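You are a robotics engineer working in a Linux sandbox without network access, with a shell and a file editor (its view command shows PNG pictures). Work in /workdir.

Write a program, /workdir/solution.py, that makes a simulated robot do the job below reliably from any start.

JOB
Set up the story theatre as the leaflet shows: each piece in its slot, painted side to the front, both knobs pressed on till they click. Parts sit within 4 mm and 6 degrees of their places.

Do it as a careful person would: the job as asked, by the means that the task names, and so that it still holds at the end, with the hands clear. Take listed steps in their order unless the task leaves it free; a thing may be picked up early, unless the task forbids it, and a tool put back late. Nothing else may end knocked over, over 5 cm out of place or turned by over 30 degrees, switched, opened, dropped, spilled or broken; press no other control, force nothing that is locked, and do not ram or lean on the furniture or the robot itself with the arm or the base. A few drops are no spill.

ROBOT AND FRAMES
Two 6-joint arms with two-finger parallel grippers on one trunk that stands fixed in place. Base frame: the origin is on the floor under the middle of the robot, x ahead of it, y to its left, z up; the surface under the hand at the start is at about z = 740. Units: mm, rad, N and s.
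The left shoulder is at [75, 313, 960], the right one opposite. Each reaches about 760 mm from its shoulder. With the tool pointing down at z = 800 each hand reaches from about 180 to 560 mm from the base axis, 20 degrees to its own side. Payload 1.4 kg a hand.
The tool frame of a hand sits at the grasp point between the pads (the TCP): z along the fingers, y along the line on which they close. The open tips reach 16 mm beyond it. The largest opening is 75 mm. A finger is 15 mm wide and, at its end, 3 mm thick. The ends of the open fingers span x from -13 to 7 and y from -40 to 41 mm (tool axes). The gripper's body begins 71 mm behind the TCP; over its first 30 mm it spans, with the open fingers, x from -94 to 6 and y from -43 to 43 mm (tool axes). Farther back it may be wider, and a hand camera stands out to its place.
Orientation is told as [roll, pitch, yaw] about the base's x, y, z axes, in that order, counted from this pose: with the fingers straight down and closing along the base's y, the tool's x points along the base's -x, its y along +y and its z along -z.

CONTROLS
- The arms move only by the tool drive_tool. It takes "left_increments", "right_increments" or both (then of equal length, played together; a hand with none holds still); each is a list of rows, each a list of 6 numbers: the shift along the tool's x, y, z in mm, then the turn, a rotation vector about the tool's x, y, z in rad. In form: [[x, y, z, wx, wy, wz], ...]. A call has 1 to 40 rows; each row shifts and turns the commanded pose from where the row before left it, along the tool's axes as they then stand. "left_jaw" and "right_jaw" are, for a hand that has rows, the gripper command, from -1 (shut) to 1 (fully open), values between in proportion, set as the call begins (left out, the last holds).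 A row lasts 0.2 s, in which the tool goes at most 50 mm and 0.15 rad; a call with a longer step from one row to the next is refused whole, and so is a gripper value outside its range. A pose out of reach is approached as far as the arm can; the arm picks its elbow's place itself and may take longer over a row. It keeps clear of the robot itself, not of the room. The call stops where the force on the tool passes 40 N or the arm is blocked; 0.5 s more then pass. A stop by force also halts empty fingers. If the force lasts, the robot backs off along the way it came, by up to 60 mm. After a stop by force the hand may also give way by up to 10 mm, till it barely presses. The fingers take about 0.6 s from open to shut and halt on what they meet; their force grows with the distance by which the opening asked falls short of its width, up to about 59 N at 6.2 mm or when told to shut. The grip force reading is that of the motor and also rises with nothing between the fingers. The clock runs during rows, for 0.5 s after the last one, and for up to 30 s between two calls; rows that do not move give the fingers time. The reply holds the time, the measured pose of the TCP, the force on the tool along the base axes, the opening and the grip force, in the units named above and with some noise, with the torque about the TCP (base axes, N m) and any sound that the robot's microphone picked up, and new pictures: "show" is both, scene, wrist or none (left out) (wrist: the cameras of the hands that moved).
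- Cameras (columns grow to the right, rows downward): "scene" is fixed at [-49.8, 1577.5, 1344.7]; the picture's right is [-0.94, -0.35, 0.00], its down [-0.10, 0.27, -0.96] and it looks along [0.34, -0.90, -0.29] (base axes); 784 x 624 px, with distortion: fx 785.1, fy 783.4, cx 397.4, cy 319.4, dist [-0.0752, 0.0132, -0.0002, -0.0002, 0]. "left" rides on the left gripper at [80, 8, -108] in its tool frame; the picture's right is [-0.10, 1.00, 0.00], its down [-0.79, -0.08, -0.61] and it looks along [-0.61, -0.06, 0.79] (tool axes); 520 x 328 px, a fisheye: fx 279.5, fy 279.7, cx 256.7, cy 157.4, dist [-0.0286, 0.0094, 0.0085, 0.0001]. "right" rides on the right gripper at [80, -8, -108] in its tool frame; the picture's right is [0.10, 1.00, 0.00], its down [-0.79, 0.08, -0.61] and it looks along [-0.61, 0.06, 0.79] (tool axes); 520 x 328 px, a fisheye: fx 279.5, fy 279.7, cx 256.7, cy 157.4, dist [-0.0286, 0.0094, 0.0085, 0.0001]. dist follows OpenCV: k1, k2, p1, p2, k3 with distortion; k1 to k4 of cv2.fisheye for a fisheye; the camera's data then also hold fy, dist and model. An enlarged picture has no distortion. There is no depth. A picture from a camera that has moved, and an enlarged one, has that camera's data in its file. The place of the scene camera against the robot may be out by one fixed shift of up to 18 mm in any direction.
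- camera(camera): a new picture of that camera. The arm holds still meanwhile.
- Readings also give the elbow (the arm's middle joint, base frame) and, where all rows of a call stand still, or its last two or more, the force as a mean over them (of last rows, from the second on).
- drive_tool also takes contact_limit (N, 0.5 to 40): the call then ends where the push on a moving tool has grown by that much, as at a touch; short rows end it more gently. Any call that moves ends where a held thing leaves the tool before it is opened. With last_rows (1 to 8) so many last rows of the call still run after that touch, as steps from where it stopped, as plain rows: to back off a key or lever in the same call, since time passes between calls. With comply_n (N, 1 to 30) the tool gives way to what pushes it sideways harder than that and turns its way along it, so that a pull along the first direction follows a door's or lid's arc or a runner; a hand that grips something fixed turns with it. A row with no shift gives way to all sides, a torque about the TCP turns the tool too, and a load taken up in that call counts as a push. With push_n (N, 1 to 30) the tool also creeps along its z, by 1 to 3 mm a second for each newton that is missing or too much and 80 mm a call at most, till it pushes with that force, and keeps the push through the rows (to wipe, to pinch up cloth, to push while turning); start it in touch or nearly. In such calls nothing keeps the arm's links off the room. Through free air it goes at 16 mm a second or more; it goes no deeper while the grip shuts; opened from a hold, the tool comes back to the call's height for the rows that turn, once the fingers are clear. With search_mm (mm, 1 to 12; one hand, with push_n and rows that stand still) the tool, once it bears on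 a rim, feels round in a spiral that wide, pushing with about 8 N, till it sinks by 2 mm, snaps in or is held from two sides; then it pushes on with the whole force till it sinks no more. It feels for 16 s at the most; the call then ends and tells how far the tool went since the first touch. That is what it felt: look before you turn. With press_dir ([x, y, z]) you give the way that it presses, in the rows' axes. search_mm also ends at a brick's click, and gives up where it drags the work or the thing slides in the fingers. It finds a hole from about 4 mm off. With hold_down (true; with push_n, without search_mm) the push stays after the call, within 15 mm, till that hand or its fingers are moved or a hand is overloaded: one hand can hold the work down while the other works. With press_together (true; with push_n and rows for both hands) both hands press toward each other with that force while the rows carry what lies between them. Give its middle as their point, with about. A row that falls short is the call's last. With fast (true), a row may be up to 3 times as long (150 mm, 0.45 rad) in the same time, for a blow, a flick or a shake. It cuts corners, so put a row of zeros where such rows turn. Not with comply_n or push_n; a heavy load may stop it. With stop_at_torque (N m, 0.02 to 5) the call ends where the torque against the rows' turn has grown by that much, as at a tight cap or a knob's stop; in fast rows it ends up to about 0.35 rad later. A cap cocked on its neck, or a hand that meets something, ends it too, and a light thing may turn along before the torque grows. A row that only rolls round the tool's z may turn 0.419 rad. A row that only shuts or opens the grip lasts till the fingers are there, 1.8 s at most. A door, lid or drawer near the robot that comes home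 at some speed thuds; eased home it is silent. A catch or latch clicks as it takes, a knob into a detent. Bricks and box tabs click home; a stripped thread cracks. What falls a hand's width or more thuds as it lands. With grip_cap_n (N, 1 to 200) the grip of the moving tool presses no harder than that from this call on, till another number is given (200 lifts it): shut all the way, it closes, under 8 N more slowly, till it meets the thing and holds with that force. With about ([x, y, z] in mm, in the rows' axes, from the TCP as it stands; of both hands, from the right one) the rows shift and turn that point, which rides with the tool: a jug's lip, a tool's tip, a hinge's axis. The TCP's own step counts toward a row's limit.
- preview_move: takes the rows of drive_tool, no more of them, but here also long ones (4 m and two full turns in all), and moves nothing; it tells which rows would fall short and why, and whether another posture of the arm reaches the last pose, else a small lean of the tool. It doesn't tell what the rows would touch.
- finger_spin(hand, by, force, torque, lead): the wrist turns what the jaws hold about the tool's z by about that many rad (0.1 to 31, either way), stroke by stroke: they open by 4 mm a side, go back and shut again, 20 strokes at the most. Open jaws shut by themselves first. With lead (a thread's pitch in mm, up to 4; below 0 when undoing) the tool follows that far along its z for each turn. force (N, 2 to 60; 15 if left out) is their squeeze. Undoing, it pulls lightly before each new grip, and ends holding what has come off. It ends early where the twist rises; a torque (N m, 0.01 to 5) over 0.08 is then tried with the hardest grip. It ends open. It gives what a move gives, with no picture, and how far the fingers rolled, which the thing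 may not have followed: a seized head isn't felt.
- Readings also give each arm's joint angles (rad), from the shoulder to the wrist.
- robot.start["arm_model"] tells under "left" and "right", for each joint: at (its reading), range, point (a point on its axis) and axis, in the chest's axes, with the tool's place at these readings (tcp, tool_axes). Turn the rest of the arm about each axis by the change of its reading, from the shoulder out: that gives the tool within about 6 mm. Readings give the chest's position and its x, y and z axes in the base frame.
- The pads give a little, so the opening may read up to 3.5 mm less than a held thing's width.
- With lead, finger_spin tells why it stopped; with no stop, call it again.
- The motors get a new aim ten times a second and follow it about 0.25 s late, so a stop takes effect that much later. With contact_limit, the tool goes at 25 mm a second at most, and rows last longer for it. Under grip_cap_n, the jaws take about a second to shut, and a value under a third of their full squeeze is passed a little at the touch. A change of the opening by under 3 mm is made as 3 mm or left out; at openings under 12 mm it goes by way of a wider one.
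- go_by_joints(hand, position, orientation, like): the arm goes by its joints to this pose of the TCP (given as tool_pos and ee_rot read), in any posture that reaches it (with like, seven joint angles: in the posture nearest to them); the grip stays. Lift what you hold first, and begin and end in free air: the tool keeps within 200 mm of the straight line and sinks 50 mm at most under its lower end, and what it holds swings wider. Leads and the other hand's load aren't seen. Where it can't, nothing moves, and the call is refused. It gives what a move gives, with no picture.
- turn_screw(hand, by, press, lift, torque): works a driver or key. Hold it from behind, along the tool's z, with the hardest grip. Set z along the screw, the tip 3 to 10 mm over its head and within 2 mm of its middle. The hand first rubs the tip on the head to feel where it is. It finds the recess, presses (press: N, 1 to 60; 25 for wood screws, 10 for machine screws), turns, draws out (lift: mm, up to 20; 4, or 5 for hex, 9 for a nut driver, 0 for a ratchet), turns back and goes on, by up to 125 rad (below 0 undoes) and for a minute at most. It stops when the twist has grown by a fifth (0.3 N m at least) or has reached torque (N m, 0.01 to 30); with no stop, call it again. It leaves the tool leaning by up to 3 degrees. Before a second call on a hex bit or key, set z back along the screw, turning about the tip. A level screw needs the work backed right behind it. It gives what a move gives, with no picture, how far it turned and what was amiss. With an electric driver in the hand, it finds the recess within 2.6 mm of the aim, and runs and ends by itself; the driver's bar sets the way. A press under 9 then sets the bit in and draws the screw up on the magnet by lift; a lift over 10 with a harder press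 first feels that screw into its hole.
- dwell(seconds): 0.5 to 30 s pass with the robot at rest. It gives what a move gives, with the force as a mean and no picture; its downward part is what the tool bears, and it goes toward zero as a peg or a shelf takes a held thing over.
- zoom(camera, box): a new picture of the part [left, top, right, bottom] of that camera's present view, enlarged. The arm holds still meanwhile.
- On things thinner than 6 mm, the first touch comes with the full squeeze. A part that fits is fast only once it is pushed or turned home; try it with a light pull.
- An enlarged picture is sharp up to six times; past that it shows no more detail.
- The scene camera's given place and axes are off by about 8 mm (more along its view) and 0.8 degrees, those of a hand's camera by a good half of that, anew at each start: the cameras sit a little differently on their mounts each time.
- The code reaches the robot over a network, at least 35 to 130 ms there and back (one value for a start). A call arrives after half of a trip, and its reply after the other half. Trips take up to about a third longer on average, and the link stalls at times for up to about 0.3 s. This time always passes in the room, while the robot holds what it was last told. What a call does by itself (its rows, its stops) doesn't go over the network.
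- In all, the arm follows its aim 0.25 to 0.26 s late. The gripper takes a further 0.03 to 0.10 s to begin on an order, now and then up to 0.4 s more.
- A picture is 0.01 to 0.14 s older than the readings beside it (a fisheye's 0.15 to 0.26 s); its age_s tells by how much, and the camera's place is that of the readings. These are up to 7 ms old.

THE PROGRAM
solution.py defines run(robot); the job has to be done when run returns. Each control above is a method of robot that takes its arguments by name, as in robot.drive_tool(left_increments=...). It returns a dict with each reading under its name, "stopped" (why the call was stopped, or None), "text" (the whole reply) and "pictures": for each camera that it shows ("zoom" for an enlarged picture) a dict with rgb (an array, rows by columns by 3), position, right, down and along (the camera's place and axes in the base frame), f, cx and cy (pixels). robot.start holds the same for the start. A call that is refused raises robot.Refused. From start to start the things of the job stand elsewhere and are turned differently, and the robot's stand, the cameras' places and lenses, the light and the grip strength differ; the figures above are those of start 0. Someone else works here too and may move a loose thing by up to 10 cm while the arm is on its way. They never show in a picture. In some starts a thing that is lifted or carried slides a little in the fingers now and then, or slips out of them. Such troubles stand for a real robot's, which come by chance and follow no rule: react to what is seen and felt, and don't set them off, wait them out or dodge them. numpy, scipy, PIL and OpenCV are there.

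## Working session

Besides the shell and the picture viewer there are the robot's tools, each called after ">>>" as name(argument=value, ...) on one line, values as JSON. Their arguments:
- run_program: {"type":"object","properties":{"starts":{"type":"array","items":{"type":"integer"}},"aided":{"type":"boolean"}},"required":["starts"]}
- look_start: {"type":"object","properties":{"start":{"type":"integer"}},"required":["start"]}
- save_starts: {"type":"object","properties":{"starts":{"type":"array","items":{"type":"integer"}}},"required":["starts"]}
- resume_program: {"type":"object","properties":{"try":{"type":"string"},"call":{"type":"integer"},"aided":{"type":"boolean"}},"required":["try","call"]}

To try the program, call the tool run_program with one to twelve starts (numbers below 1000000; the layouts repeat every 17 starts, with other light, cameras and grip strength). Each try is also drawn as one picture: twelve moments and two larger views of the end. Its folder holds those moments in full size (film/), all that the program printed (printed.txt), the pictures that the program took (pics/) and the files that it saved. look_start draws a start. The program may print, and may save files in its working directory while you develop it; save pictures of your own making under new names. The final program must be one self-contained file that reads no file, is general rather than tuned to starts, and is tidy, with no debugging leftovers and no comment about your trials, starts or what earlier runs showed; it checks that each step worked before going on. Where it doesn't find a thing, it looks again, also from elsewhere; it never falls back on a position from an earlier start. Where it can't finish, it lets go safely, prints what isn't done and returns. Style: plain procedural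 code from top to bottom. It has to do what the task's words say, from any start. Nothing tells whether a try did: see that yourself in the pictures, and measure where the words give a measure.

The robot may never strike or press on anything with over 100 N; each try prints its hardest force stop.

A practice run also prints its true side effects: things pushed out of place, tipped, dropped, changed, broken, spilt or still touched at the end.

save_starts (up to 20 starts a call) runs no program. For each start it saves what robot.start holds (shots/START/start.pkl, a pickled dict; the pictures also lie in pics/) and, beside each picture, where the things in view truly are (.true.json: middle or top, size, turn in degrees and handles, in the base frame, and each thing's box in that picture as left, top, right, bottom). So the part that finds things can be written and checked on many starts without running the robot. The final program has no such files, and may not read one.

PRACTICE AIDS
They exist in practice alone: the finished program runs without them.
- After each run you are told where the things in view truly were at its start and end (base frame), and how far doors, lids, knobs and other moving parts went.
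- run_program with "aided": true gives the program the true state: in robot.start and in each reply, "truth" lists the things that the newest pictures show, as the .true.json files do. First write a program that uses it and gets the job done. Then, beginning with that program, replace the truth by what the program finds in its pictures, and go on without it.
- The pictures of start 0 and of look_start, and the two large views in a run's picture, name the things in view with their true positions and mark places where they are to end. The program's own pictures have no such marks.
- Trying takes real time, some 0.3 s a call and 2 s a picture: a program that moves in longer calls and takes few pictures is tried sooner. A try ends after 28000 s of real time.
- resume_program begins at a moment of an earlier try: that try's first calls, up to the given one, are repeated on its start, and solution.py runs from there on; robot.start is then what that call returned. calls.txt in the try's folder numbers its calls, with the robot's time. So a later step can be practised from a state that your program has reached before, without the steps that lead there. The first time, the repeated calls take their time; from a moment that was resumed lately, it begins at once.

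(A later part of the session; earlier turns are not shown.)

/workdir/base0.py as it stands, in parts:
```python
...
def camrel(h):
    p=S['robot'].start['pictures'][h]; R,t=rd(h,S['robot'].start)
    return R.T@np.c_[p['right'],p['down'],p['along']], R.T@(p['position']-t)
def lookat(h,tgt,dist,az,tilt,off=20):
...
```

>>> run_program(starts=[12])

```text
start 12: the program ran to its end; ended at 111 s after 124 calls; force stops 1, the hardest at 63 N; side effects: none; picture: runs/005_start12/film.png
truly, at the start (base frame, mm): theatre stage middle [480.0, -55.0, 751.0], turned 98.0 degrees; toy sheep middle [393.0, 330.0, 767.0], turned -84.0 degrees; toy duck middle [401.0, 252.0, 766.0], turned -84.0 degrees; toy hare middle [410.0, 178.0, 773.0], turned -84.0 degrees; apple tree middle [461.0, 346.0, 797.0], turned -84.0 degrees; meadow gate middle [471.0, 261.0, 774.0], turned -84.0 degrees; toy barn middle [480.0, 177.0, 788.0], turned -84.0 degrees; meadow backdrop middle [630.0, 279.0, 812.0], turned -84.0 degrees; left stage curtain middle [545.0, 320.0, 810.0], turned -84.0 degrees; right stage curtain middle [556.0, 221.0, 810.0], turned -84.0 degrees; stage arch middle [532.0, -301.0, 766.0], turned 5.0 degrees; stage pillar middle [608.0, -370.0, 829.0], turned -85.0 degrees; stage pillar middle [614.0, -449.0, 829.0], turned -85.0 degrees; round knob middle [468.0, -381.0, 757.0], turned -85.0 degrees; round knob middle [472.0, -437.0, 757.0], turned -108.0 degrees; theatre tray middle [538.0, -380.0, 750.0], turned -85.0 degrees
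truly, at the end (base frame, mm): theatre stage middle [480.0, -55.0, 751.0], turned 98.0 degrees; toy sheep middle [466.0, 355.0, 767.0], turned -86.0 degrees; toy duck middle [472.0, 277.0, 766.0], turned -86.0 degrees; toy hare middle [477.0, 203.0, 773.0], turned -86.0 degrees; apple tree middle [535.0, 369.0, 798.0], turned -86.0 degrees; meadow gate middle [541.0, 284.0, 774.0], turned -86.0 degrees; toy barn middle [547.0, 199.0, 788.0], turned -86.0 degrees; meadow backdrop middle [701.0, 295.0, 812.0], turned -86.0 degrees; left stage curtain middle [618.0, 339.0, 810.0], turned -86.0 degrees; right stage curtain middle [625.0, 239.0, 810.0], turned -86.0 degrees; stage arch middle [539.0, -298.0, 766.0], turned 5.0 degrees; stage pillar middle [608.0, -370.0, 829.0], turned -85.0 degrees; stage pillar middle [614.0, -449.0, 829.0], turned -85.0 degrees; round knob middle [469.0, -381.0, 757.0], turned -86.0 degrees; round knob middle [472.0, -437.0, 757.0], turned -108.0 degrees; theatre tray middle [538.0, -380.0, 750.0], turned -85.0 degrees
p 75.1 
right t 49.6 cmd [464.26 -96.36 912.1 ] err [3.04 1.96 0.9 ] rot [ 0.18 -1.01 -1.79] F [-9.9, -4.3, -2.3] gap 75.1 
right t 52.1 cmd [469.35 -50.03 937.56] err [ -0.35 -27.47 -13.06] rot [ 8.11 -7.35 37.08] F [-0.7, -0.5, 1.1] gap 75.1 
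right t 54.7 cmd [467.12 -56.12 898.58] err [ -2.42 -25.58 -19.28] rot [ 6.61 -5.08 34.82] F [10.5, 4.8, 1.4] gap 75.1 
right t 59.0 cmd [402.99  20.47 901.04] err [-33.99 -76.07 -23.44] rot [ 7.23 -4.89 38.65] F [4.5, 3.8, -0.2] gap 75.1 
right t 64.0 cmd [ 511.92 -167.02  931.1 ] err [ 31.08  39.92 -22.9 ] rot [ 9.85 -7.05  9.45] F [-10.5, -1.9, -1.9] gap 75.1 
right t 68.8 cmd [376.43 -46.68 851.58] err [  5.17  24.28 -22.48] rot [ 9.23 -4.83 12.09] F [-1.2, -1.0, 3.9] gap 75.1 
right t 71.8 cmd [ 376.67  -64.78 1016.03] err [  4.23  -4.12 -24.53] rot [ 9.73 -7.04 10.14] F [-6.4, -3.2, -3.0] gap 75.1 
right t 75.6 cmd [ 259.3 -460.3  961. ] err [  84.    -3.6 -101. ] rot [ 9.56 -5.8   9.66] F [-4.9, 2.6, -0.5] gap 75.1 
left t 77.1 cmd [336.5  257.69 989.18] err [  90.7    10.01 -126.38] rot [-14.89  -7.69 -22.02] F [4.0, 0.7, -1.1] gap 75.1 
left t 79.9 cmd [293.34 250.69 884.7 ] err [ 115.36   -7.19 -101.6 ] rot [-14.57  -4.12 -23.8 ] F [0.4, -1.3, -4.0] gap 75.1 stopped in row 4 (left hand): the force on the tool passed its limit at 63 N (the readings are from after the stop); the commanded pose is now the measured one
left t 82.7 cmd [314.84 322.08 899.69] err [ 151.86  -17.28 -115.39] rot [-13.81  -5.09 -22.  ] F [-0.5, -1.2, 5.2] gap 74.8 
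left t 86.1 cmd [322.71 181.04 899.69] err [ 81.29  -8.14 -87.49] rot [-13.98  -3.05 -26.47] F [0.1, 0.7, -4.1] gap 75.1 
left t 90.5 cmd [457.92 321.26 949.75] err [ 135.48  -65.56 -108.85] rot [-14.57  -5.52 -20.29] F [-4.4, 0.0, 0.2] gap 75.1 
left t 94.2 cmd [260. 460. 960.] err [ 187.6   -5.9 -161.4] rot [-14.99  -2.81 -22.56] F [-0.2, 0.2, -0.4] gap 75.1 
right t 95.5 cmd [ 358.17 -371.68  978.74] err [ 58.03   5.88 -80.64] rot [ 9.41 -3.7  10.99] F [5.6, -2.4, -0.5] gap 75.1 
right t 98.1 cmd [ 366.43 -391.68  835.58] err [ 76.67  36.88 -71.58] rot [11.22 -4.91 10.68] F [-0.3, -1.0, 4.5] gap 75.1 
right t 100.7 cmd [ 424.83 -401.68  918.35] err [ 76.17  26.48 -71.35] rot [ 8.36 -6.51 10.41] F [1.7, 0.0, -5.3] gap 75.1 
right t 104.3 cmd [ 459.79 -409.44  878.26] err [ 85.11  40.54 -66.96] rot [ 9.44 -7.4   8.97] F [-5.8, 4.8, 0.7] gap 75.1 
right t 109.8 cmd [ 472.97 -316.55  949.41] err [ 54.63  29.85 -52.21] rot [ 9.94 -6.73 11.08] F [-10.3, 1.1, -2.0] gap 75.1
```

```bash
cd /workdir; ls runs/005*/; python3 -c "
import pickle,cv2,numpy as np
st,log=pickle.load(open('runs/005_start12/data.pkl','rb'))
print([(i,l[0],l[1][0],l[3]['rgb'].shape[0]) for i,l in enumerate(log) if 'model' in l[3]])
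a=[]
for i,l in enumerate(log):
    if 'model' in l[3]:
        im=l[3]['rgb'][:,:,::-1].copy(); cv2.putText(im,str(i),(5,25),0,1,(0,0,255),2); a.append(cv2.resize(im,None,fx=.6,fy=.6,interpolation=cv2.INTER_AREA))
cv2.imwrite('v/a.png',np.vstack([np.hstack(a[i:i+5]) for i in range(0,30,5)]))
"
```

```text
calls.txt
data.pkl
film
film.png
pics
printed.txt
solution.py
[(3, 'stage', 'l', 328), (4, 'stage', 'l', 328), (5, 'stage', 'l', 328), (6, 'stage', 'l', 328), (7, 'stage', 'l', 328), (8, 'stage', 'l', 328), (10, 'stage', 'l', 328), (11, 'stage', 'l', 328), (12, 'stage', 'l', 328), (14, 'stage', 'l', 328), (15, 'stage', 'r', 328), (16, 'stage', 'r', 328), (17, 'stage', 'r', 328), (18, 'stage', 'r', 328), (19, 'stage', 'r', 328), (20, 'stage', 'r', 328), (22, 'stage', 'r', 328), (23, 'stage', 'r', 328), (24, 'stage', 'r', 328), (26, 'stage', 'r', 328), (27, 'board', 'l', 328), (28, 'board', 'l', 328), (33, 'board', 'l', 328), (38, 'board', 'l', 328), (43, 'board', 'l', 328), (44, 'tray', 'r', 328), (45, 'tray', 'r', 328), (50, 'tray', 'r', 328), (55, 'tray', 'r', 328), (60, 'tray', 'r', 328)]
```

View /workdir/v/a.png

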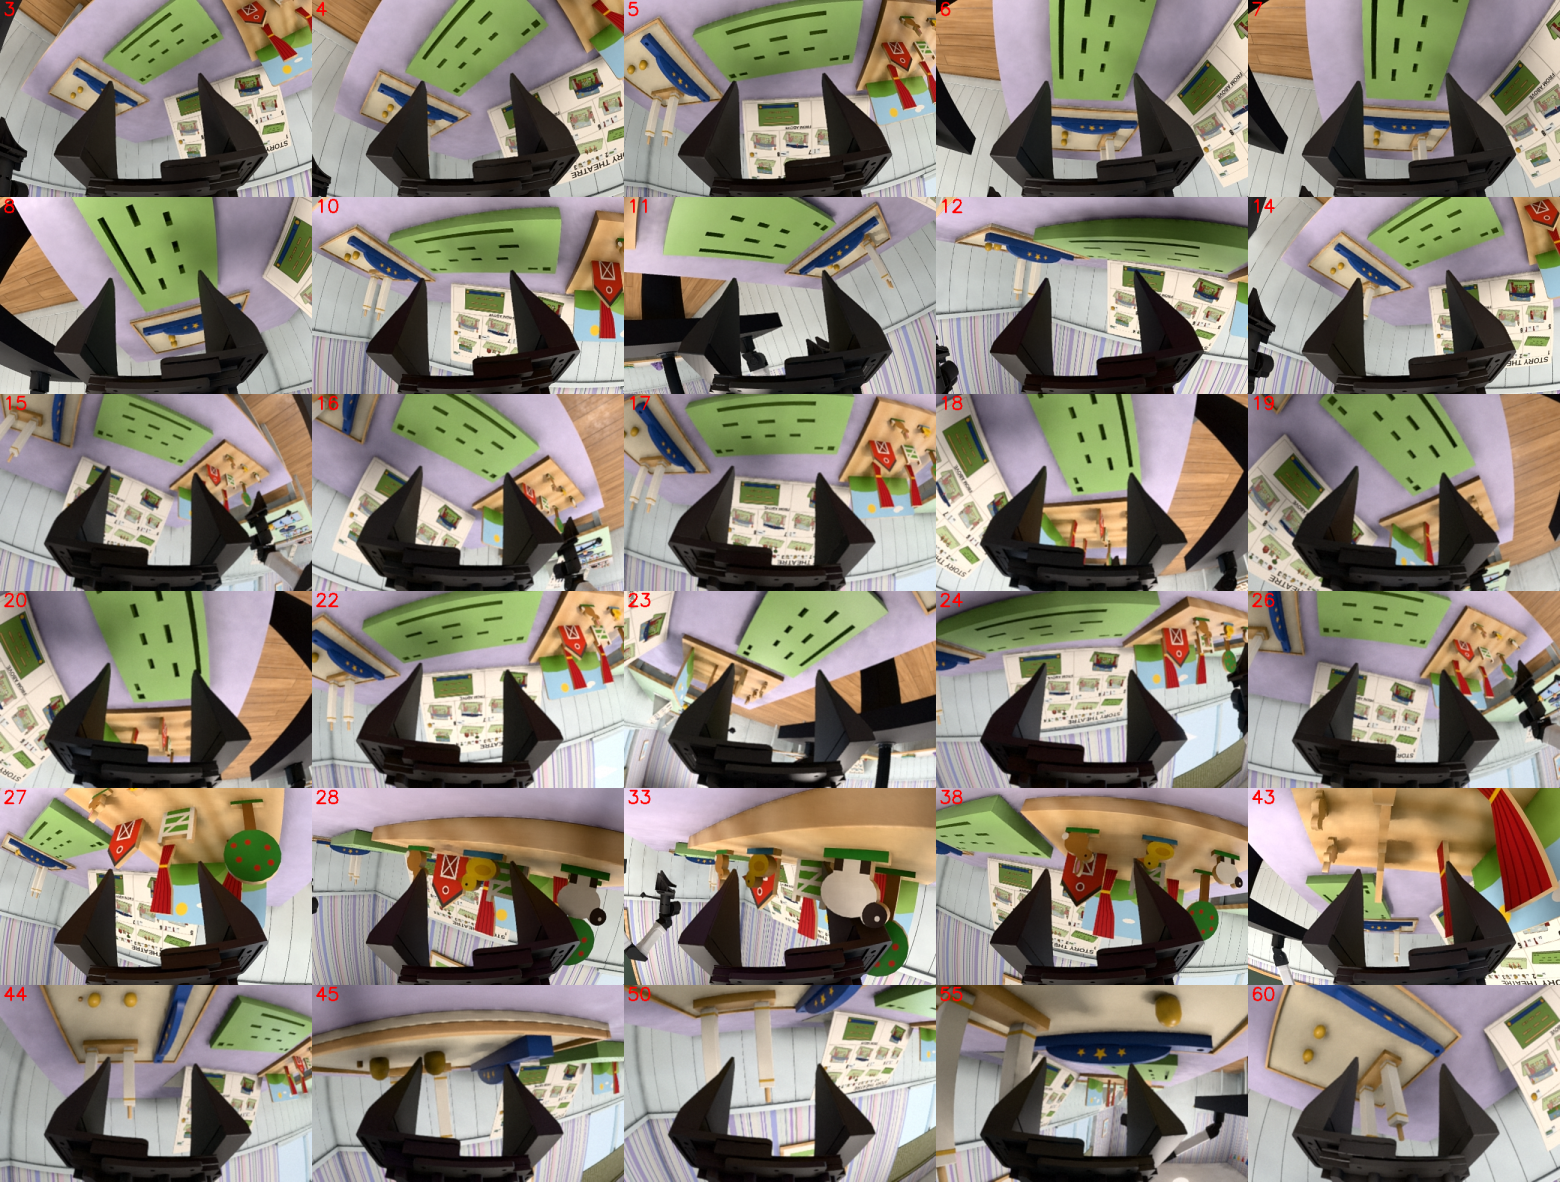

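```bash
cd /workdir; head -16 runs/005_start12/printed.txt | cut -c1-170; python3 -c "
import pickle,cv2,numpy as np
from kin import *
st,log=pickle.load(open('runs/005_start12/data.pkl','rb'))
np.set_printoptions(precision=2,suppress=True,linewidth=200)
for i,l in enumerate(log[:20]):
    if 'model' in l[3]: print(i,l[2][l[1]+'_joint angles'])
a=[log[i][3]['rgb'][:,:,::-1] for i in (0,1)]
b=[cv2.resize(log[i][3]['rgb'][:,:,::-1],(523,523)) for i in (9,39,40)]
cv2.imwrite('v/a.png',np.vstack([np.hstack(a),np.hstack(b)[:,:1568]]))
"
```

```text
left t 3.3 cmd [ 338.09   16.18 1009.94] err [-0.59 -2.38 -4.84] rot [-0.11  0.13 -0.65] F [3.9, -3.5, 2.8] gap 75.1 
left t 5.7 cmd [409.16  -7.72 949.09] err [ 0.14 -0.38 -2.39] rot [-0.48 -1.03  1.46] F [-6.5, 5.2, -3.4] gap 75.1 
left t 8.6 cmd [385.35 -64.31 910.33] err [-4.35  0.31  0.37] rot [ 0.17  0.88 -2.11] F [-5.2, 7.7, -2.0] gap 75.1 
left t 12.6 cmd [463.36 -14.24 912.45] err [-8.36 -2.66  0.95] rot [-1.28 -2.35  8.24] F [-2.5, 1.6, 1.3] gap 75.1 
left t 14.7 cmd [469.49 -61.08 937.78] err [-15.29  45.28 -24.18] rot [-11.29 -13.18 -51.72] F [-2.4, 3.2, 1.2] gap 75.1 
left t 17.2 cmd [466.76 -54.93 898.84] err [-11.76  39.43 -29.44] rot [-10.56 -10.84 -49.66] F [9.8, -6.9, -0.2] gap 75.1 
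left t 21.5 cmd [ 403.86 -131.05  901.52] err [-45.66 112.85 -40.62] rot [-10.87 -10.82 -53.9 ] F [4.2, -3.6, -0.8] gap 75.1 
left t 26.4 cmd [510.88  57.06 931.54] err [ 21.52 -46.56 -33.24] rot [-15.75 -10.67 -19.95] F [-1.6, 0.6, 0.9] gap 75.1 
left t 31.0 cmd [376.58 -64.31 852.11] err [-12.18 -12.99 -29.71] rot [-14.7   -8.96 -23.43] F [-1.0, 1.6, 2.8] gap 75.1 
left t 33.8 cmd [ 376.92  -46.28 1016.38] err [ -6.02  23.88 -34.48] rot [-17.05 -13.37 -19.31] F [-3.7, 4.4, -1.5] gap 75.1 
left t 38.1 cmd [261.1 463.  960.9] err [ 185.6    6.  -183. ] rot [-15.29 -10.35 -20.04] F [-5.2, -5.3, 1.6] gap 75.1 
right t 40.3 cmd [ 338.27 -127.23 1009.52] err [-5.47 -2.37 -0.92] rot [0.25 0.75 1.1 ] F [-4.8, -2.9, -2.9] gap 75.1 
right t 42.6 cmd [ 409.5 -103.3  948.7] err [-2.3 -3.4 -2.3] rot [-0.62  0.14 -1.31] F [-5.1, -3.1, -2.5] gap 75.1 
right t 45.6 cmd [385.03 -46.68 909.88] err [-3.83  0.38  2.42] rot [-0.13  1.11  2.24] F [-0.8, -2.4, 1.6] gap 75.1 
right t 49.6 cmd [464.26 -96.36 912.1 ] err [3.04 1.96 0.9 ] rot [ 0.18 -1.01 -1.79] F [-9.9, -4.3, -2.3] gap 75.1 
right t 52.1 cmd [469.35 -50.03 937.56] err [ -0.35 -27.47 -13.06] rot [ 8.11 -7.35 37.08] F [-0.7, -0.5, 1.1] gap 75.1 
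3 [0.81, 0.347, 0.0, 1.311, 1.145, 1.662, 0.262]
4 [0.724, 0.709, 0.0, 0.986, 1.176, 1.587, 0.035]
5 [0.892, 0.724, 0.0, 1.11, 1.021, 1.895, 0.834]
6 [0.695, 1.155, 0.0, 0.288, 1.51, 1.491, -0.557]
7 [0.693, 1.161, 0.0, 0.276, 1.518, 1.485, -0.557]
8 [0.703, 0.885, 0.0, 0.984, 1.028, 1.447, -0.958]
10 [0.838, 0.319, 0.0, 2.066, 0.077, 1.777, 0.606]
11 [0.431, 1.213, 0.0, 0.291, 1.51, 0.934, -1.874]
12 [0.965, 0.532, 0.0, 2.187, -0.55, 1.922, 0.496]
14 [0.75, 0.354, 0.0, 1.449, 0.874, 1.484, 0.262]
15 [0.557, 0.049, 0.0, 1.658, 1.093, 1.573, 0.021]
16 [0.508, 0.422, 0.0, 1.431, 1.037, 1.529, -0.175]
17 [0.712, 0.377, 0.0, 1.651, 0.78, 1.84, 0.658]
18 [0.494, 0.752, 0.0, 1.038, 1.229, 1.442, -0.887]
19 [0.517, 1.012, 0.0, 0.529, 1.534, 1.499, -0.475]
```

View /workdir/v/a.png

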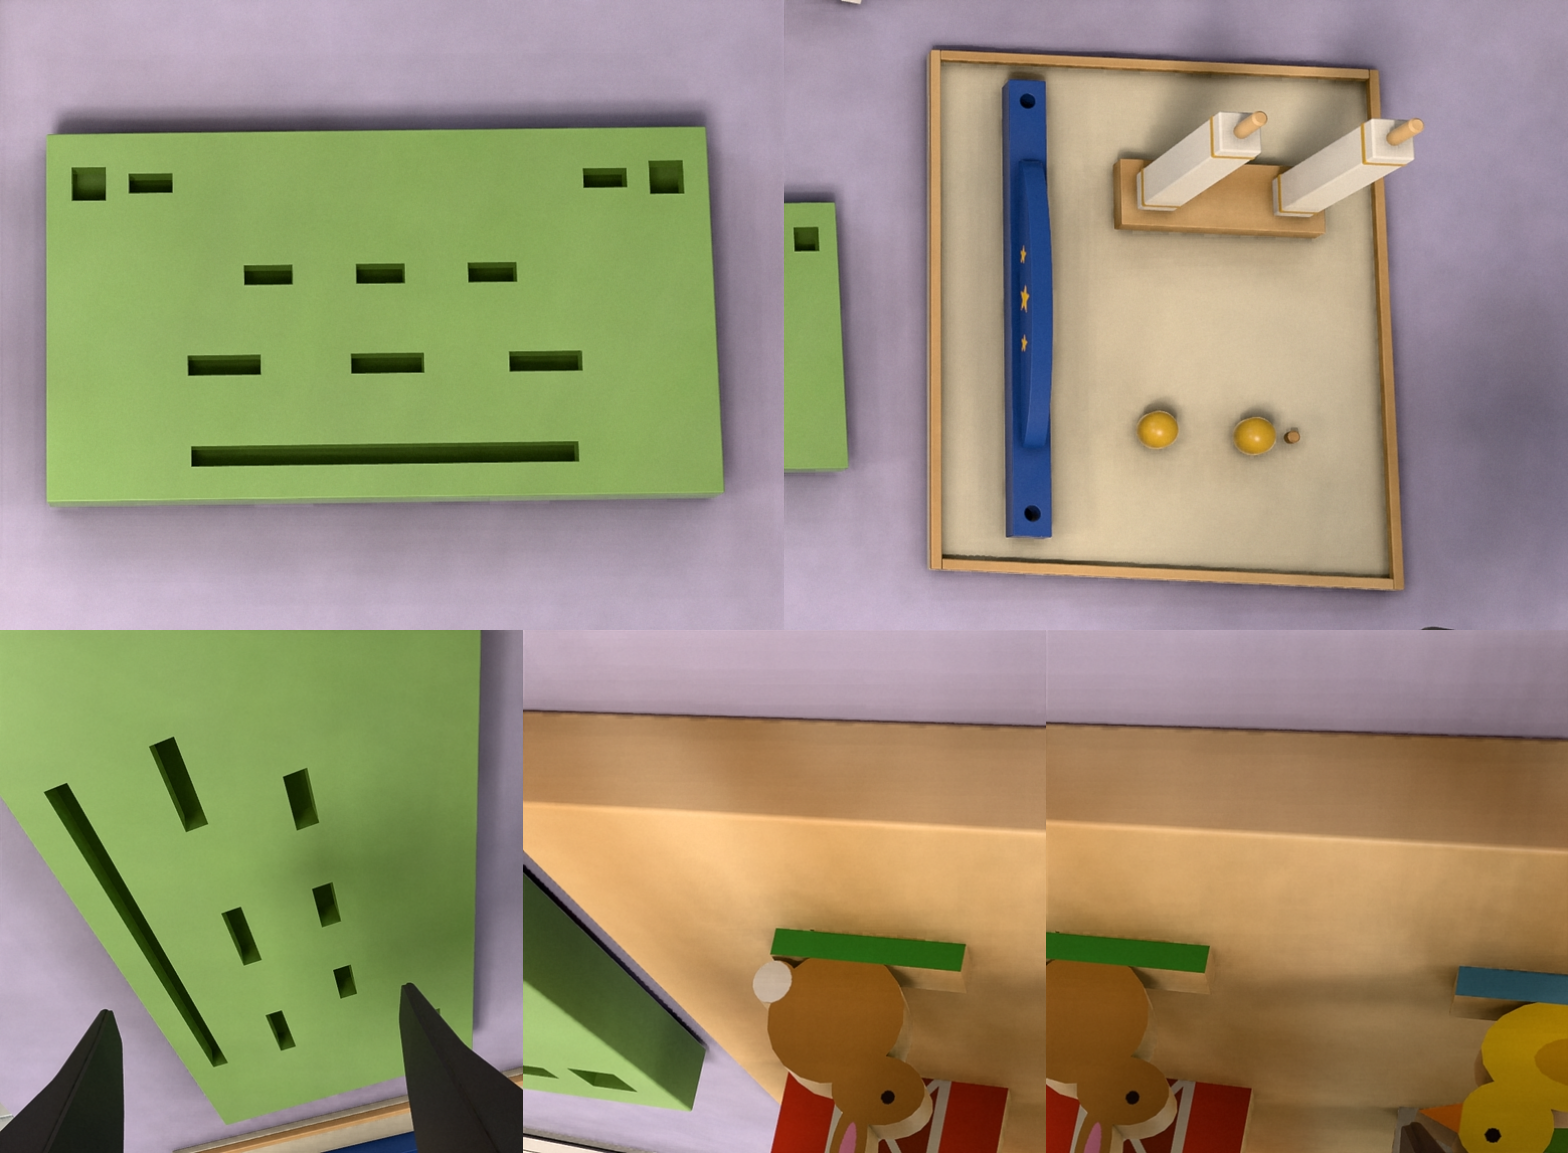

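```bash
cd /workdir; cat > meas1.py <<'EOF'
import pickle,cv2,numpy as np
from scipy.ndimage import map_coordinates
st,log=pickle.load(open('runs/005_start12/data.pkl','rb'))
im=log[0][3]['rgb'].astype(float)
def edge(a,b,R=4):
    a=np.array(a,float);b=np.array(b,float);t=(b-a)/np.linalg.norm(b-a);n=np.array([-t[1],t[0]]);pts=[]
    for s in np.linspace(.15,.85,25):
        p=a+(b-a)*s;o=np.arange(-R,R+.01,.1);q=p+o[:,None]*n
        v=np.stack([map_coordinates(im[:,:,c],[q[:,1],q[:,0]],order=3) for c in range(3)],1)
        g=np.linalg.norm(v[10:]-v[:-10],axis=1);pts.append(q[5+np.argmax(g)])
    pts=np.array(pts);m=pts.mean(0);u=np.linalg.svd(pts-m)[2][1];return np.r_[u,-u@m],pts
def quad(c,R=4):
    L=[edge(c[i],c[(i+1)%4],R)[0] for i in range(4)]
    x=np.array([np.cross(L[i-1],L[i]) for i in range(4)]);return x[:,:2]/x[:,2:]
from scipy import ndimage
pre=[ndimage.spline_filter(im[:,:,c]) for c in range(3)]
def map_coordinates(a,q,order): 
    for c in range(3):
        if a.__array_interface__['data'][0]==im[:,:,c].__array_interface__['data'][0]: return ndimage.map_coordinates(pre[c],q,order=3,prefilter=False)
c=quad([(47,135),(706,126),(723,492),(47,502)],3);print(c)
H=cv2.getPerspectiveTransform(c.astype('f'),np.float32([(140,-78),(-140,-78),(-140,78),(140,78)]))
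g=im[:,:,1];m=((g<135)&(im[:,:,2]<60)).astype('uint8');n,l,s,_=cv2.connectedComponentsWithStats(m)
for x,y,w,h,a in s[1:]:
    if a<200 or y>480: continue
    if w>300: q=quad([(192,447),(578,442),(578,460),(192,465)],2.5)
    else: q=quad([(x-.5,y-.5),(x+w-.5,y-.5),(x+w-.5,y+h-.5),(x-.5,y+h-.5)],2.5)
    P=cv2.perspectiveTransform(q[None],H)[0]
    print(P.mean(0).round(2),round((P[0,0]+P[3,0]-P[1,0]-P[2,0])/2,2),round((P[2,1]+P[3,1]-P[1,1]-P[0,1])/2,2))
EOF
python3 meas1.py
```

```text
[[ 45.77437864 133.93763845]
 [705.08612225 126.27916086]
 [723.69096468 491.59055318]
 [ 46.16763079 501.20333172]]
[ 65.49 -78.31] 111.31 0.7
[-122.28  -56.23] 14.48 14.44
[122.08 -56.25] 14.4 14.52
[-96.2  -56.24] 18.47 8.47
[ 95.98 -56.23] 18.4 8.37
[ -0.06 -16.08] 20.46 8.48
[-47.12 -16.14] 20.47 8.43
[ 47.04 -16.12] 20.31 8.44
[-68.14  22.01] 30.49 8.45
[-2.04 22.01] 30.42 8.45
[66.03 21.96] 30.31 8.43
[-0.1  60.13] 160.67 8.46
```

```bash
cd /workdir; mkdir -p src; cat > src/a_geo.py <<'EOF'
import itertools

import cv2
import numpy as np
from scipy.spatial.transform import Rotation

# ---------------------------------------------------------------- poses (4 x 4, mm)

DEG = np.pi / 180


def pose(x=0.0, y=0.0, z=0.0, rx=0.0, ry=0.0, rz=0.0):
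    """A shift, and turns about the fixed x, y, z axes in that order."""
    T = np.eye(4)
    T[:3, :3] = Rotation.from_euler('xyz', [rx, ry, rz]).as_matrix()
    T[:3, 3] = x, y, z
    return T


def twist(v):
    """The pose of a shift v[:3] and a rotation vector v[3:]."""
    T = np.eye(4)
    T[:3, :3] = cv2.Rodrigues(np.array(v[3:], float))[0]
    T[:3, 3] = v[:3]
    return T


def untwist(T):
    return np.r_[T[:3, 3], Rotation.from_matrix(T[:3, :3]).as_rotvec()]


def inv(T):
    out = np.eye(4)
    out[:3, :3] = T[:3, :3].T
    out[:3, 3] = -T[:3, :3].T @ T[:3, 3]
    return out


def apply(T, points):
    return np.asarray(points, float) @ T[:3, :3].T + T[:3, 3]


def yaw_of(T):
    return np.arctan2(T[1, 0], T[0, 0])


def wrap(a):
    return (a + np.pi) % (2 * np.pi) - np.pi


def norm(v):
    return np.linalg.norm(v, axis=-1)


def gap_between(A, B):
    """Distance and angle between two poses."""
    d = untwist(inv(A) @ B)
    return norm(d[:3]), norm(d[3:])


def shifted(T, by):
    """T moved along the base axes."""
    out = T.copy()
    out[:3, 3] += by
    return out


def blend(A, B, share):
    return A @ twist(untwist(inv(A) @ B) * share)
EOF
cat > src/c_vision.py <<'EOF'


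# ---------------------------------------------------------------- pictures and edge fitting

def make_view(picture):
    """A picture with its camera's pose and the colour image that edges are sought in."""
    view = dict(picture)
    view['T'] = np.eye(4)
    view['T'][:3] = np.c_[picture['right'], picture['down'], picture['along'], picture['position']]
    view['T'] = twist(untwist(view['T']))
    rgb = cv2.GaussianBlur(picture['rgb'].astype(np.float32), (0, 0), 0.6)
    view['tone'] = 16 * np.sqrt(rgb + 12)
    return view


def project(view, X):
    """Pixels of points that are given in the camera's frame."""
    k = view.get('dist')
    if view.get('model') == 'fisheye':
        r = np.hypot(X[..., 0], X[..., 1]) + 1e-9
        t = np.minimum(np.arctan2(r, X[..., 2]), 1.5)
        xy = X[..., :2] * (t * (1 + k[0] * t**2 + k[1] * t**4 + k[2] * t**6 + k[3] * t**8) / r)[..., None]
    else:
        xy = X[..., :2] / np.maximum(X[..., 2:], 1.0)
        if k is not None:
            x, y = xy[..., 0], xy[..., 1]
            r2 = np.minimum(x * x + y * y, 1.5)
            s = 1 + k[0] * r2 + k[1] * r2**2 + k[4] * r2**3
            xy = np.stack([x * s + 2 * k[2] * x * y + k[3] * (r2 + 2 * x * x),
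                           y * s + 2 * k[3] * x * y + k[2] * (r2 + 2 * y * y)], -1)
    return xy * (view['f'], view.get('fy', view['f'])) + (view['cx'], view['cy'])


def pixels(view, points):
    return project(view, apply(inv(view['T']), points))


def in_picture(view, uv, border=3):
    rows, columns = view['rgb'].shape[:2]
    return (uv[..., 0] > border) & (uv[..., 0] < columns - 1 - border) & \
        (uv[..., 1] > border) & (uv[..., 1] < rows - 1 - border)


def sample(image, uv):
    """The image's values at pixels of any shape."""
    flat = uv.reshape(-1, 2).astype(np.float32)
    count = len(flat)
    flat = np.concatenate([flat, np.zeros((256 - count % 256, 2), np.float32)]).reshape(-1, 256, 2)
    values = cv2.remap(image, flat, None, cv2.INTER_LINEAR, borderMode=cv2.BORDER_REPLICATE)
    return values.reshape(-1, *image.shape[2:])[:count].reshape(uv.shape[:-1] + image.shape[2:])


def inside(polygon, xy):
    a, b = polygon, np.roll(polygon, -1, 0)
    x, y = xy[:, :1], xy[:, 1:]
    crosses = (a[:, 1] > y) != (b[:, 1] > y)
    at = a[:, 0] + (y - a[:, 1]) * (b[:, 0] - a[:, 0]) / (b[:, 1] - a[:, 1] + 1e-12)
    return (crosses & (x < at)).sum(1) % 2 == 1


def blocked(solid, eye, points):
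    """Which lines from the eye to the points pass through a prism (all in the prism's frame)."""
    polygon = solid['polygon']
    low = np.r_[polygon.min(0), solid['span'][0]]
    high = np.r_[polygon.max(0), solid['span'][1]]
    way = points - eye + 1e-9
    t0, t1 = (low - eye) / way, (high - eye) / way
    enter, leave = np.maximum(np.minimum(t0, t1).max(1), 0), np.minimum(np.maximum(t0, t1).min(1), 1)
    hit = enter < leave
    if hit.any():
        way = way[hit, :2]
        p, d = eye[:2] + way * (enter[hit, None] + 1e-7), way * (leave - enter)[hit, None]
        e = np.roll(polygon, -1, 0) - polygon
        w = polygon[None] - p[:, None]
        det = d[:, :1] * e[:, 1] - d[:, 1:] * e[:, 0] + 1e-12
        s = (w[..., 0] * e[:, 1] - w[..., 1] * e[:, 0]) / det
        u = (w[..., 0] * d[:, 1:] - w[..., 1] * d[:, :1]) / det
        hit[hit] = ((s > 0) & (s < 1) & (u >= 0) & (u <= 1)).any(1) | inside(polygon, p)
    return hit


def hidden(eye, points, scene):
    """Which points are covered by the scene's (model, pose) pairs."""
    out = np.zeros(len(points), bool)
    for model, T in scene:
        for solid in model['solids']:
            back = inv(T @ solid['T'])
            out |= blocked(solid, apply(back, eye), apply(back, points))
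    return out


def seen_edges(view, model, T, scene, most=500):
    """Samples of the model's edges that the camera sees: points, directions, light side (model's frame)."""
    edges = model['edges']
    eye = apply(inv(T), view['T'][:3, 3])
    to_eye = eye - edges['at']
    to_eye /= norm(to_eye)[:, None]
    a, b = (to_eye * edges['n1']).sum(1), (to_eye * edges['n2']).sum(1)
    keep = np.where(edges['sharp'], np.maximum(a, b) > 0.06, (a > 0) != (b > 0))
    keep &= np.abs((to_eye * edges['along']).sum(1)) < 0.97
    keep &= in_picture(view, pixels(view, apply(T, edges['at'])))
    index = np.flatnonzero(keep)
    if len(index):
        lifted = edges['at'][index] + 0.3 * (edges['n1'] + edges['n2'])[index] + 0.5 * to_eye[index]
        index = index[~hidden(view['T'][:3, 3], apply(T, lifted), [(model, T)] + scene + view.get('robot', []))]
    index = index[np.linspace(0, len(index) - 1, min(most, len(index))).astype(int)]
    return edges['at'][index], edges['along'][index], edges['light'][index]


def edge_profiles(view, T, edges, reach):
    """Edge strength across each sample, in half pixels out to `reach`; also the samples' pixels and normals."""
    at, along, light = edges
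    uv = pixels(view, apply(T, at))
    tangent = pixels(view, apply(T, at + 0.1 * along)) - uv
    tangent /= norm(tangent)[:, None] + 1e-9
    normal = tangent[:, ::-1] * (1, -1)
    offsets = np.arange(-2 * reach - 2, 2 * reach + 3) / 2
    line = uv[:, None] + offsets[:, None] * normal[:, None]
    tone = sum(sample(view['tone'], line + s * tangent[:, None]) for s in (-1.2, 0, 1.2)) / 3
    step = tone[:, 4:] - tone[:, :-4]
    strength = norm(step)
    side = ((pixels(view, apply(T, at + light)) - uv) * normal).sum(1)
    strength[step[..., 1] * side[:, None] < -1e-6] = 0
    strength[~in_picture(view, line[:, 2:-2], 1)] = 0
    return uv, normal, strength


def match_edges(view, T, edges, reach):
    """For each sample the offset (pixels) of the picture's likeliest edge and a weight."""
    uv, normal, strength = edge_profiles(view, T, edges, int(np.ceil(reach)) + 1)
    offsets = (np.arange(strength.shape[1]) - strength.shape[1] // 2)[1:-1] / 2
    before, here, after = strength[:, :-2], strength[:, 1:-1], strength[:, 2:]
    peak = (here >= before) & (here > after) & (here > 5)
    worth = peak * here / (here + 25) * np.exp(-(offsets / reach) ** 2)
    rows, best = np.arange(len(uv)), worth.argmax(1)
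    before, here, after = before[rows, best], here[rows, best], after[rows, best]
    fine = 0.25 * (after - before) / np.maximum(2 * here - before - after, 1e-3)
    return uv, normal, offsets[best] + np.clip(fine, -0.3, 0.3), peak[rows, best] * here / (here + 15)


def fit(views, parts, start, slack, scene=(), reaches=(8, 5, 3, 2, 1.5, 1.5), prior=None):
    """Move a rigid group of (model, pose in the group) till its edges lie on those of the pictures.

    slack: how far (mm, rad) it may be from `prior` along and about its own axes.
    Gives the pose, the share of the edges that were met, their number, and the pose's uncertainty."""
    T, prior = start.copy(), start if prior is None else prior
    hold = 1 / np.asarray(slack, float) ** 2
    sets, share, count, spread = [], 0.0, 0, np.array(slack, float)
    for round_, reach in enumerate(reaches):
        if round_ % 3 == 0:
            placed = [(model, T @ local) for model, local in parts]
            sets = [(view, local, seen_edges(view, model, T @ local, placed[:i] + placed[i + 1:] + list(scene)))
                    for view in views for i, (model, local) in enumerate(parts)]
            sets = [s for s in sets if len(s[2][0])]
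        if not sets:
            return T, 0.0, 0, spread
        rows, offsets, weights = [], [], []
        for view, local, edges in sets:
            uv, normal, offset, weight = match_edges(view, T @ local, edges, reach)
            own = apply(local, edges[0])
            pull = np.stack([((pixels(view, apply(T, own + 0.05 * axis)) - uv) * normal).sum(1) / 0.05
                             for axis in np.eye(3)], 1)
            rows.append(np.c_[pull, np.cross(own, pull)])
            offsets.append(offset)
            weights.append(weight)
        J, offset, weight = np.concatenate(rows), np.concatenate(offsets), np.concatenate(weights)
        away, step = untwist(inv(prior) @ T), np.zeros(6)
        for scale in (0.7 * reach, 0.45 * reach, 0.3 * reach, 0.3 * reach):
            w = weight / (1 + ((offset - J @ step) / scale) ** 2) ** 2 / (0.6 * reach) ** 2
            H = J.T @ (J * w[:, None]) + np.diag(hold)
            step = np.linalg.solve(H, J.T @ (w * offset) - hold * away)
        T = T @ twist(step)
        share = float(np.mean((np.abs(offset - J @ step) < 0.8) & (weight > 0.3)))
        count, spread = len(offset), np.sqrt(np.diag(np.linalg.inv(H)))
    return T, share, count, spread
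EOF
cat > src/b_models.py <<'EOF'


# ---------------------------------------------------------------- shapes of the kit

UPRIGHT = pose(rx=90 * DEG)  # a prism whose outline is drawn in x and z


def rectangle(width, depth, x=0.0, y=0.0):
    return np.array([(-1, -1), (1, -1), (1, 1), (-1, 1)]) * (width / 2, depth / 2) + (x, y)


def oval(x, y, a, b=None, sides=24):
    t = np.linspace(0, 2 * np.pi, sides, endpoint=False)
    return np.c_[x + a * np.cos(t), y + (b or a) * np.sin(t)]


def prism(polygon, low, high, T=np.eye(4)):
    polygon = np.array(polygon, float)
    if cv2.contourArea(polygon.astype(np.float32), True) < 0:
        polygon = polygon[::-1]
    return dict(polygon=polygon, span=(low, high), T=T)


def edge_samples(a, b, n1, n2, sharp=True, light=(0, 0, 0), pitch=2.0):
    """Rows of (point, direction, both faces' normals, way to the lighter side, sharpness) along a line."""
    a, b = np.array(a, float), np.array(b, float)
    count = max(1, round(norm(b - a) / pitch))
    return [np.r_[a + (b - a) * (i + 0.5) / count, (b - a) / norm(b - a), n1, n2, light, sharp]
            for i in range(count)]


def outward(polygon):
    e = np.roll(polygon, -1, 0) - polygon
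    return np.c_[e[:, 1], -e[:, 0], np.zeros(len(e))] / norm(e)[:, None]


def moved_samples(rows, T):
    rows = np.array(rows)
    rows[:, :15] = (rows[:, :15].reshape(-1, 5, 3) @ T[:3, :3].T).reshape(-1, 15)
    rows[:, :3] += T[:3, 3]
    return list(rows)


def prism_samples(solid, pitch=2.0, bottom=True):
    polygon, (low, high) = solid['polygon'], solid['span']
    normals, rows = outward(polygon), []
    for i, (a, b) in enumerate(zip(polygon, np.roll(polygon, -1, 0))):
        rows += edge_samples([*a, high], [*b, high], (0, 0, 1), normals[i], pitch=pitch)
        if bottom:
            rows += edge_samples([*a, low], [*b, low], (0, 0, -1), normals[i], pitch=pitch)
        rows += edge_samples([*a, low], [*a, high], normals[i - 1], normals[i],
                             normals[i - 1] @ normals[i] < 0.65, pitch=pitch)
    return moved_samples(rows, solid['T'])


def hole_samples(polygon, z, pitch=2.0):
    rows = []
    for a, b, n in zip(polygon, np.roll(polygon, -1, 0), outward(polygon)):
        rows += edge_samples([*a, z], [*b, z], (0, 0, 1), (0, 0, 1), light=0.1 * n, pitch=pitch)
    return rows


def make_model(solids, rows):
    rows = np.array(rows)
    edges = dict(at=rows[:, :3], along=rows[:, 3:6], n1=rows[:, 6:9], n2=rows[:, 9:12],
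                 light=rows[:, 12:15], sharp=rows[:, 15] > 0)
    return dict(solids=solids, edges=edges)


# x and y on the stage, tab's length, x and y on the scenery board
SLOTS = {'hare': (47, -16, 20, 76, -115), 'duck': (0, -16, 20, 1.5, -115), 'sheep': (-47, -16, 20, -76.5, -115),
         'barn': (66, 22, 30, 85, -45), 'gate': (-2, 22, 30, 0, -45), 'tree': (-68, 22, 30, -85, -45),
         'backdrop': (0, 60, 160, 0, 115),
         'left curtain': (-96, -56, 18, -50, 35), 'right curtain': (96, -56, 18, 50, 35)}


def stage_model():
    slab = prism(rectangle(280, 156), -22, 0)
    rows = prism_samples(slab, 6, bottom=False)
    for x, y, length, _, _ in SLOTS.values():
        rows += hole_samples(rectangle(length + 0.4, 8.4, x, y), 0, 2.5)
    for x in (-122, 122):
        rows += hole_samples(rectangle(14.4, 14.4, x, -56), 0, 2.5)
    return make_model([slab], rows)


def board_model():
    slab = prism(rectangle(260, 300), -16, 0)
    return make_model([slab], prism_samples(slab, 4, bottom=False))
EOF
cat > dev.py <<'EOF'
import glob,pickle,json,time
for _f in sorted(glob.glob('/workdir/src/*.py')): exec(compile(open(_f).read(),_f,'exec'))
np.set_printoptions(precision=2,suppress=True,linewidth=200)
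def draw(view,parts,scene=(),scale=2,img=None,col=(255,0,255),most=3000):
    im=cv2.resize(view['rgb'][:,:,::-1],None,fx=scale,fy=scale,interpolation=cv2.INTER_CUBIC) if img is None else img
    for i,(m,T) in enumerate(parts):
        at,_,_=seen_edges(view,m,T,parts[:i]+parts[i+1:]+list(scene),most)
        for u in (pixels(view,apply(T,at))+.5)*scale-.5:
            cv2.circle(im,(int(round(u[0])),int(round(u[1]))),0 if scale<3 else 1,col,-1)
    return im
def tile(ims,n,w=None):
    if w: ims=[cv2.resize(i,(w,int(i.shape[0]*w/i.shape[1])),interpolation=cv2.INTER_AREA) for i in ims]
    H=max(i.shape[0] for i in ims);W=max(i.shape[1] for i in ims)
    ims=[np.pad(i,((0,H-i.shape[0]),(0,W-i.shape[1]),(0,0))) for i in ims]
    ims+=[np.zeros_like(ims[0])]*(-len(ims)%n)
    return np.vstack([np.hstack(ims[i:i+n]) for i in range(0,len(ims),n)])
def dg(v): return np.r_[v[:3],np.degrees(v[3:])]
def coarse_cam(view,parts,T,rng=50):
    """rotate the camera so that the edges fit best"""
    best=[]
    for roll in np.arange(-7,7.1,1.75):
      v=dict(view);v['T']=view['T']@pose(rz=roll*DEG)
      g=cv2.GaussianBlur(view['tone'],(0,0),1.2);gx=cv2.Sobel(g,-1,1,0)/8;gy=cv2.Sobel(g,-1,0,1)/8
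      P=[];A=[]
      for m,l in parts:
        at,al,_=seen_edges(v,m,T@l,[],250);P.append(apply(T@l,at));A.append(al@(T@l)[:3,:3].T)
      P=np.concatenate(P);A=np.concatenate(A)
      X=apply(inv(v['T']),P);X2=apply(inv(v['T']),P+.1*A)
      t=project(v,X2)-project(v,X);t/=norm(t)[:,None];n=t[:,::-1]*(1,-1)
      ang=[(a,b) for a in np.arange(-8,8.1,.6) for b in np.arange(-8,8.1,.6)]
      Rs=Rotation.from_euler('xy',np.array(ang)*DEG).as_matrix()
      uv=project(v,np.einsum('nj,kji->kni',X,Rs))
      s=norm(sample(gx,uv)*n[:,:1]+sample(gy,uv)*n[:,1:]);s=(s/(s+6)*in_picture(v,uv)).mean(1)
      k=s.argmax();best.append((s[k],v['T']@pose(rx=ang[k][0]*DEG,ry=ang[k][1]*DEG)))
    return max(best,key=lambda b:b[0])[1]
def loc_cam(view,parts,T,coarse=True):
    v=dict(view)
    if coarse: v['T']=coarse_cam(view,parts,T)
    C=v['T'];rel=inv(C)@T
    grp=[(m,rel@l) for m,l in parts]
    G,share,count,spread=fit([v],grp,C,[10,10,10,.1,.1,.1],reaches=(10,8,6,5,4,3,2,1.5,1.5))
    view['T']=C@inv(G)@C
    return share,count,spread
EOF
cat > an1.py <<'EOF'
exec(open('dev.py').read())
st,log=pickle.load(open('runs/005_start12/data.pkl','rb'))
M=stage_model();T=pose(480,-55,762,rz=98*DEG);ims=[]
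for i,(tag,h,r,p) in enumerate(log):
    if tag!='stage':continue
    v=make_view(p);T0=v['T'].copy();t=time.time()
    s,c,sp=loc_cam(v,[(M,np.eye(4))],T)
    print(i,h,round(s,2),c,'err tool-ish',dg(untwist(inv(T0)@v['T'])),'world',v['T'][:3,3]-T0[:3,3],'sp',dg(sp),np.array(r[h+'_joint angles'])[[0,1,3,4,5,6]])
    ims.append(draw(v,[(M,T)]))
cv2.imwrite('v/a.png',tile([ims[k] for k in (0,2,5,8)],2,780))
EOF
python3 an1.py
```

```text
3 left 1.0 500 err tool-ish [-1.73 -4.97 -1.04  0.78  0.96 -0.66] world [-3.81  0.76 -3.69] sp [1.61 2.18 0.59 0.27 0.2  0.13] [0.81 0.35 1.31 1.15 1.66 0.26]
4 left 0.99 492 err tool-ish [-2.83 -4.06 -1.2   0.75  1.01 -0.85] world [-4.35  0.43 -2.61] sp [1.11 1.47 0.38 0.23 0.17 0.14] [0.72 0.71 0.99 1.18 1.59 0.04]
5 left 1.0 500 err tool-ish [ 0.31 -2.85  1.93  0.74  1.3  -0.12] world [ 0.43  0.39 -3.41] sp [1.05 0.76 0.3  0.14 0.17 0.08] [0.89 0.72 1.11 1.02 1.9  0.83]
6 left 0.99 419 err tool-ish [-3.92 -4.3  -2.28  0.7   0.47 -1.53] world [-4.72  3.6  -1.97] sp [1.33 0.99 0.47 0.18 0.21 0.22] [ 0.69  1.16  0.29  1.51  1.49 -0.56]
7 left 0.97 420 err tool-ish [-3.66 -4.29 -2.26  0.7   0.36 -1.54] world [-4.47  3.62 -1.95] sp [1.31 1.   0.47 0.18 0.21 0.21] [ 0.69  1.16  0.28  1.52  1.49 -0.56]
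8 left 0.89 436 err tool-ish [-4.25 -7.71 -3.25  0.3   0.28 -2.18] world [-2.18  7.93 -4.53] sp [0.94 0.69 0.32 0.15 0.18 0.19] [ 0.7   0.89  0.98  1.03  1.45 -0.96]
9 left 0.87 433 err tool-ish [-5.77 -7.41 -2.36  0.51  0.44 -1.87] world [-3.77  7.33 -5.08] sp [0.44 0.35 0.15 0.08 0.08 0.1 ] [ 0.7   0.89  0.98  1.03  1.45 -0.96]
10 left 0.99 500 err tool-ish [ 2.51 -3.    0.46  1.02  1.12 -0.16] world [ 0.41  1.94 -3.4 ] sp [0.88 0.59 0.37 0.11 0.16 0.07] [0.84 0.32 2.07 0.08 1.78 0.61]
11 left 0.99 451 err tool-ish [-9.61 -4.29 -1.09 -0.8   0.94 -1.84] world [-3.8   7.21 -6.75] sp [1.17 0.85 0.33 0.15 0.21 0.09] [ 0.43  1.21  0.29  1.51  0.93 -1.87]
12 left 0.92 495 err tool-ish [ 3.58 -3.78 -1.24  1.08  0.46 -0.04] world [ 0.54  3.07 -4.35] sp [0.98 0.36 0.46 0.08 0.2  0.06] [ 0.96  0.53  2.19 -0.55  1.92  0.5 ]
13 left 0.95 338 err tool-ish [ 3.4  -3.78 -1.26  1.2   0.49 -0.03] world [ 0.44  2.91 -4.33] sp [1.11 0.24 0.51 0.04 0.23 0.07] [ 0.96  0.53  2.19 -0.55  1.92  0.5 ]
14 left 0.99 490 err tool-ish [-1.54 -4.29 -1.94  0.74  1.16 -0.64] world [-4.09  0.61 -2.71] sp [1.41 1.59 0.52 0.22 0.2  0.13] [0.75 0.35 1.45 0.87 1.48 0.26]
15 right 0.88 500 err tool-ish [14.17 -1.24 -6.08 -2.42 -3.3  -0.45] world [-13.04   8.11   1.84] sp [2.18 2.01 0.6  0.25 0.26 0.13] [0.56 0.05 1.66 1.09 1.57 0.02]
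16 right 0.91 485 err tool-ish [17.89  1.48 -5.06 -1.46 -3.94 -1.03] world [-14.88  10.59   3.78] sp [1.47 1.51 0.43 0.24 0.22 0.12] [ 0.51  0.42  1.43  1.04  1.53 -0.17]
17 right 0.92 500 err tool-ish [14.71 -5.71 -8.11 -4.39 -2.3   1.28] world [-11.22  13.62  -1.82] sp [1.18 0.81 0.37 0.15 0.19 0.09] [0.71 0.38 1.65 0.78 1.84 0.66]
18 right 0.77 403 err tool-ish [14.41 12.25 -2.53  2.01 -3.63 -1.03] world [-14.13   7.62  10.32] sp [1.78 1.38 0.53 0.24 0.29 0.28] [ 0.49  0.75  1.04  1.23  1.44 -0.89]
19 right 0.78 418 err tool-ish [19.9   4.92 -3.3   0.02 -4.66 -1.19] world [-16.92  10.29   6.24] sp [1.61 1.51 0.44 0.28 0.27 0.18] [ 0.52  1.01  0.53  1.53  1.5  -0.47]
20 right 0.71 396 err tool-ish [17.4   9.91 -3.4   2.   -4.39 -1.25] world [-17.55   5.54   8.59] sp [1.46 1.07 0.46 0.21 0.27 0.26] [ 0.53  0.8   1.09  1.13  1.48 -0.87]
21 right 0.92 449 err tool-ish [14.87  9.45 -3.14  2.04 -4.12 -0.84] world [-15.01   5.25   8.21] sp [0.59 0.38 0.14 0.08 0.11 0.11] [ 0.53  0.8   1.09  1.13  1.48 -0.87]
22 right 0.89 500 err tool-ish [13.36 -3.6  -7.68 -4.14 -2.03  1.49] world [-8.88 13.09  0.46] sp [1.02 0.67 0.36 0.12 0.18 0.08] [0.71 0.22 2.06 0.34 1.85 0.73]
23 right 0.67 451 err tool-ish [ 3.81  8.82 -0.15  3.87  0.24  1.43] world [-6.32 -0.55  7.21] sp [1.04 1.27 0.4  0.2  0.17 0.2 ] [ 0.24  1.02  0.61  1.52  1.   -1.91]
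24 right 0.7 500 err tool-ish [ 7.37 -6.69  4.13 -4.81 -2.79  1.19] world [ 1.81  8.63 -6.19] sp [2.02 0.82 0.9  0.13 0.34 0.15] [ 0.8   0.35  2.33 -0.38  1.94  0.5 ]
25 right 0.62 312 err tool-ish [ 8.34 -7.11  5.25 -4.69 -2.8   1.15] world [ 2.62  9.88 -6.57] sp [1.08 0.33 0.36 0.06 0.21 0.09] [ 0.8   0.35  2.33 -0.38  1.94  0.5 ]
26 right 0.9 425 err tool-ish [15.28 -4.06 -5.73 -3.12 -2.97 -0.31] world [-13.01  10.59   1.27] sp [2.21 1.56 0.64 0.23 0.29 0.15] [0.58 0.31 1.43 1.07 1.52 0.24]
```

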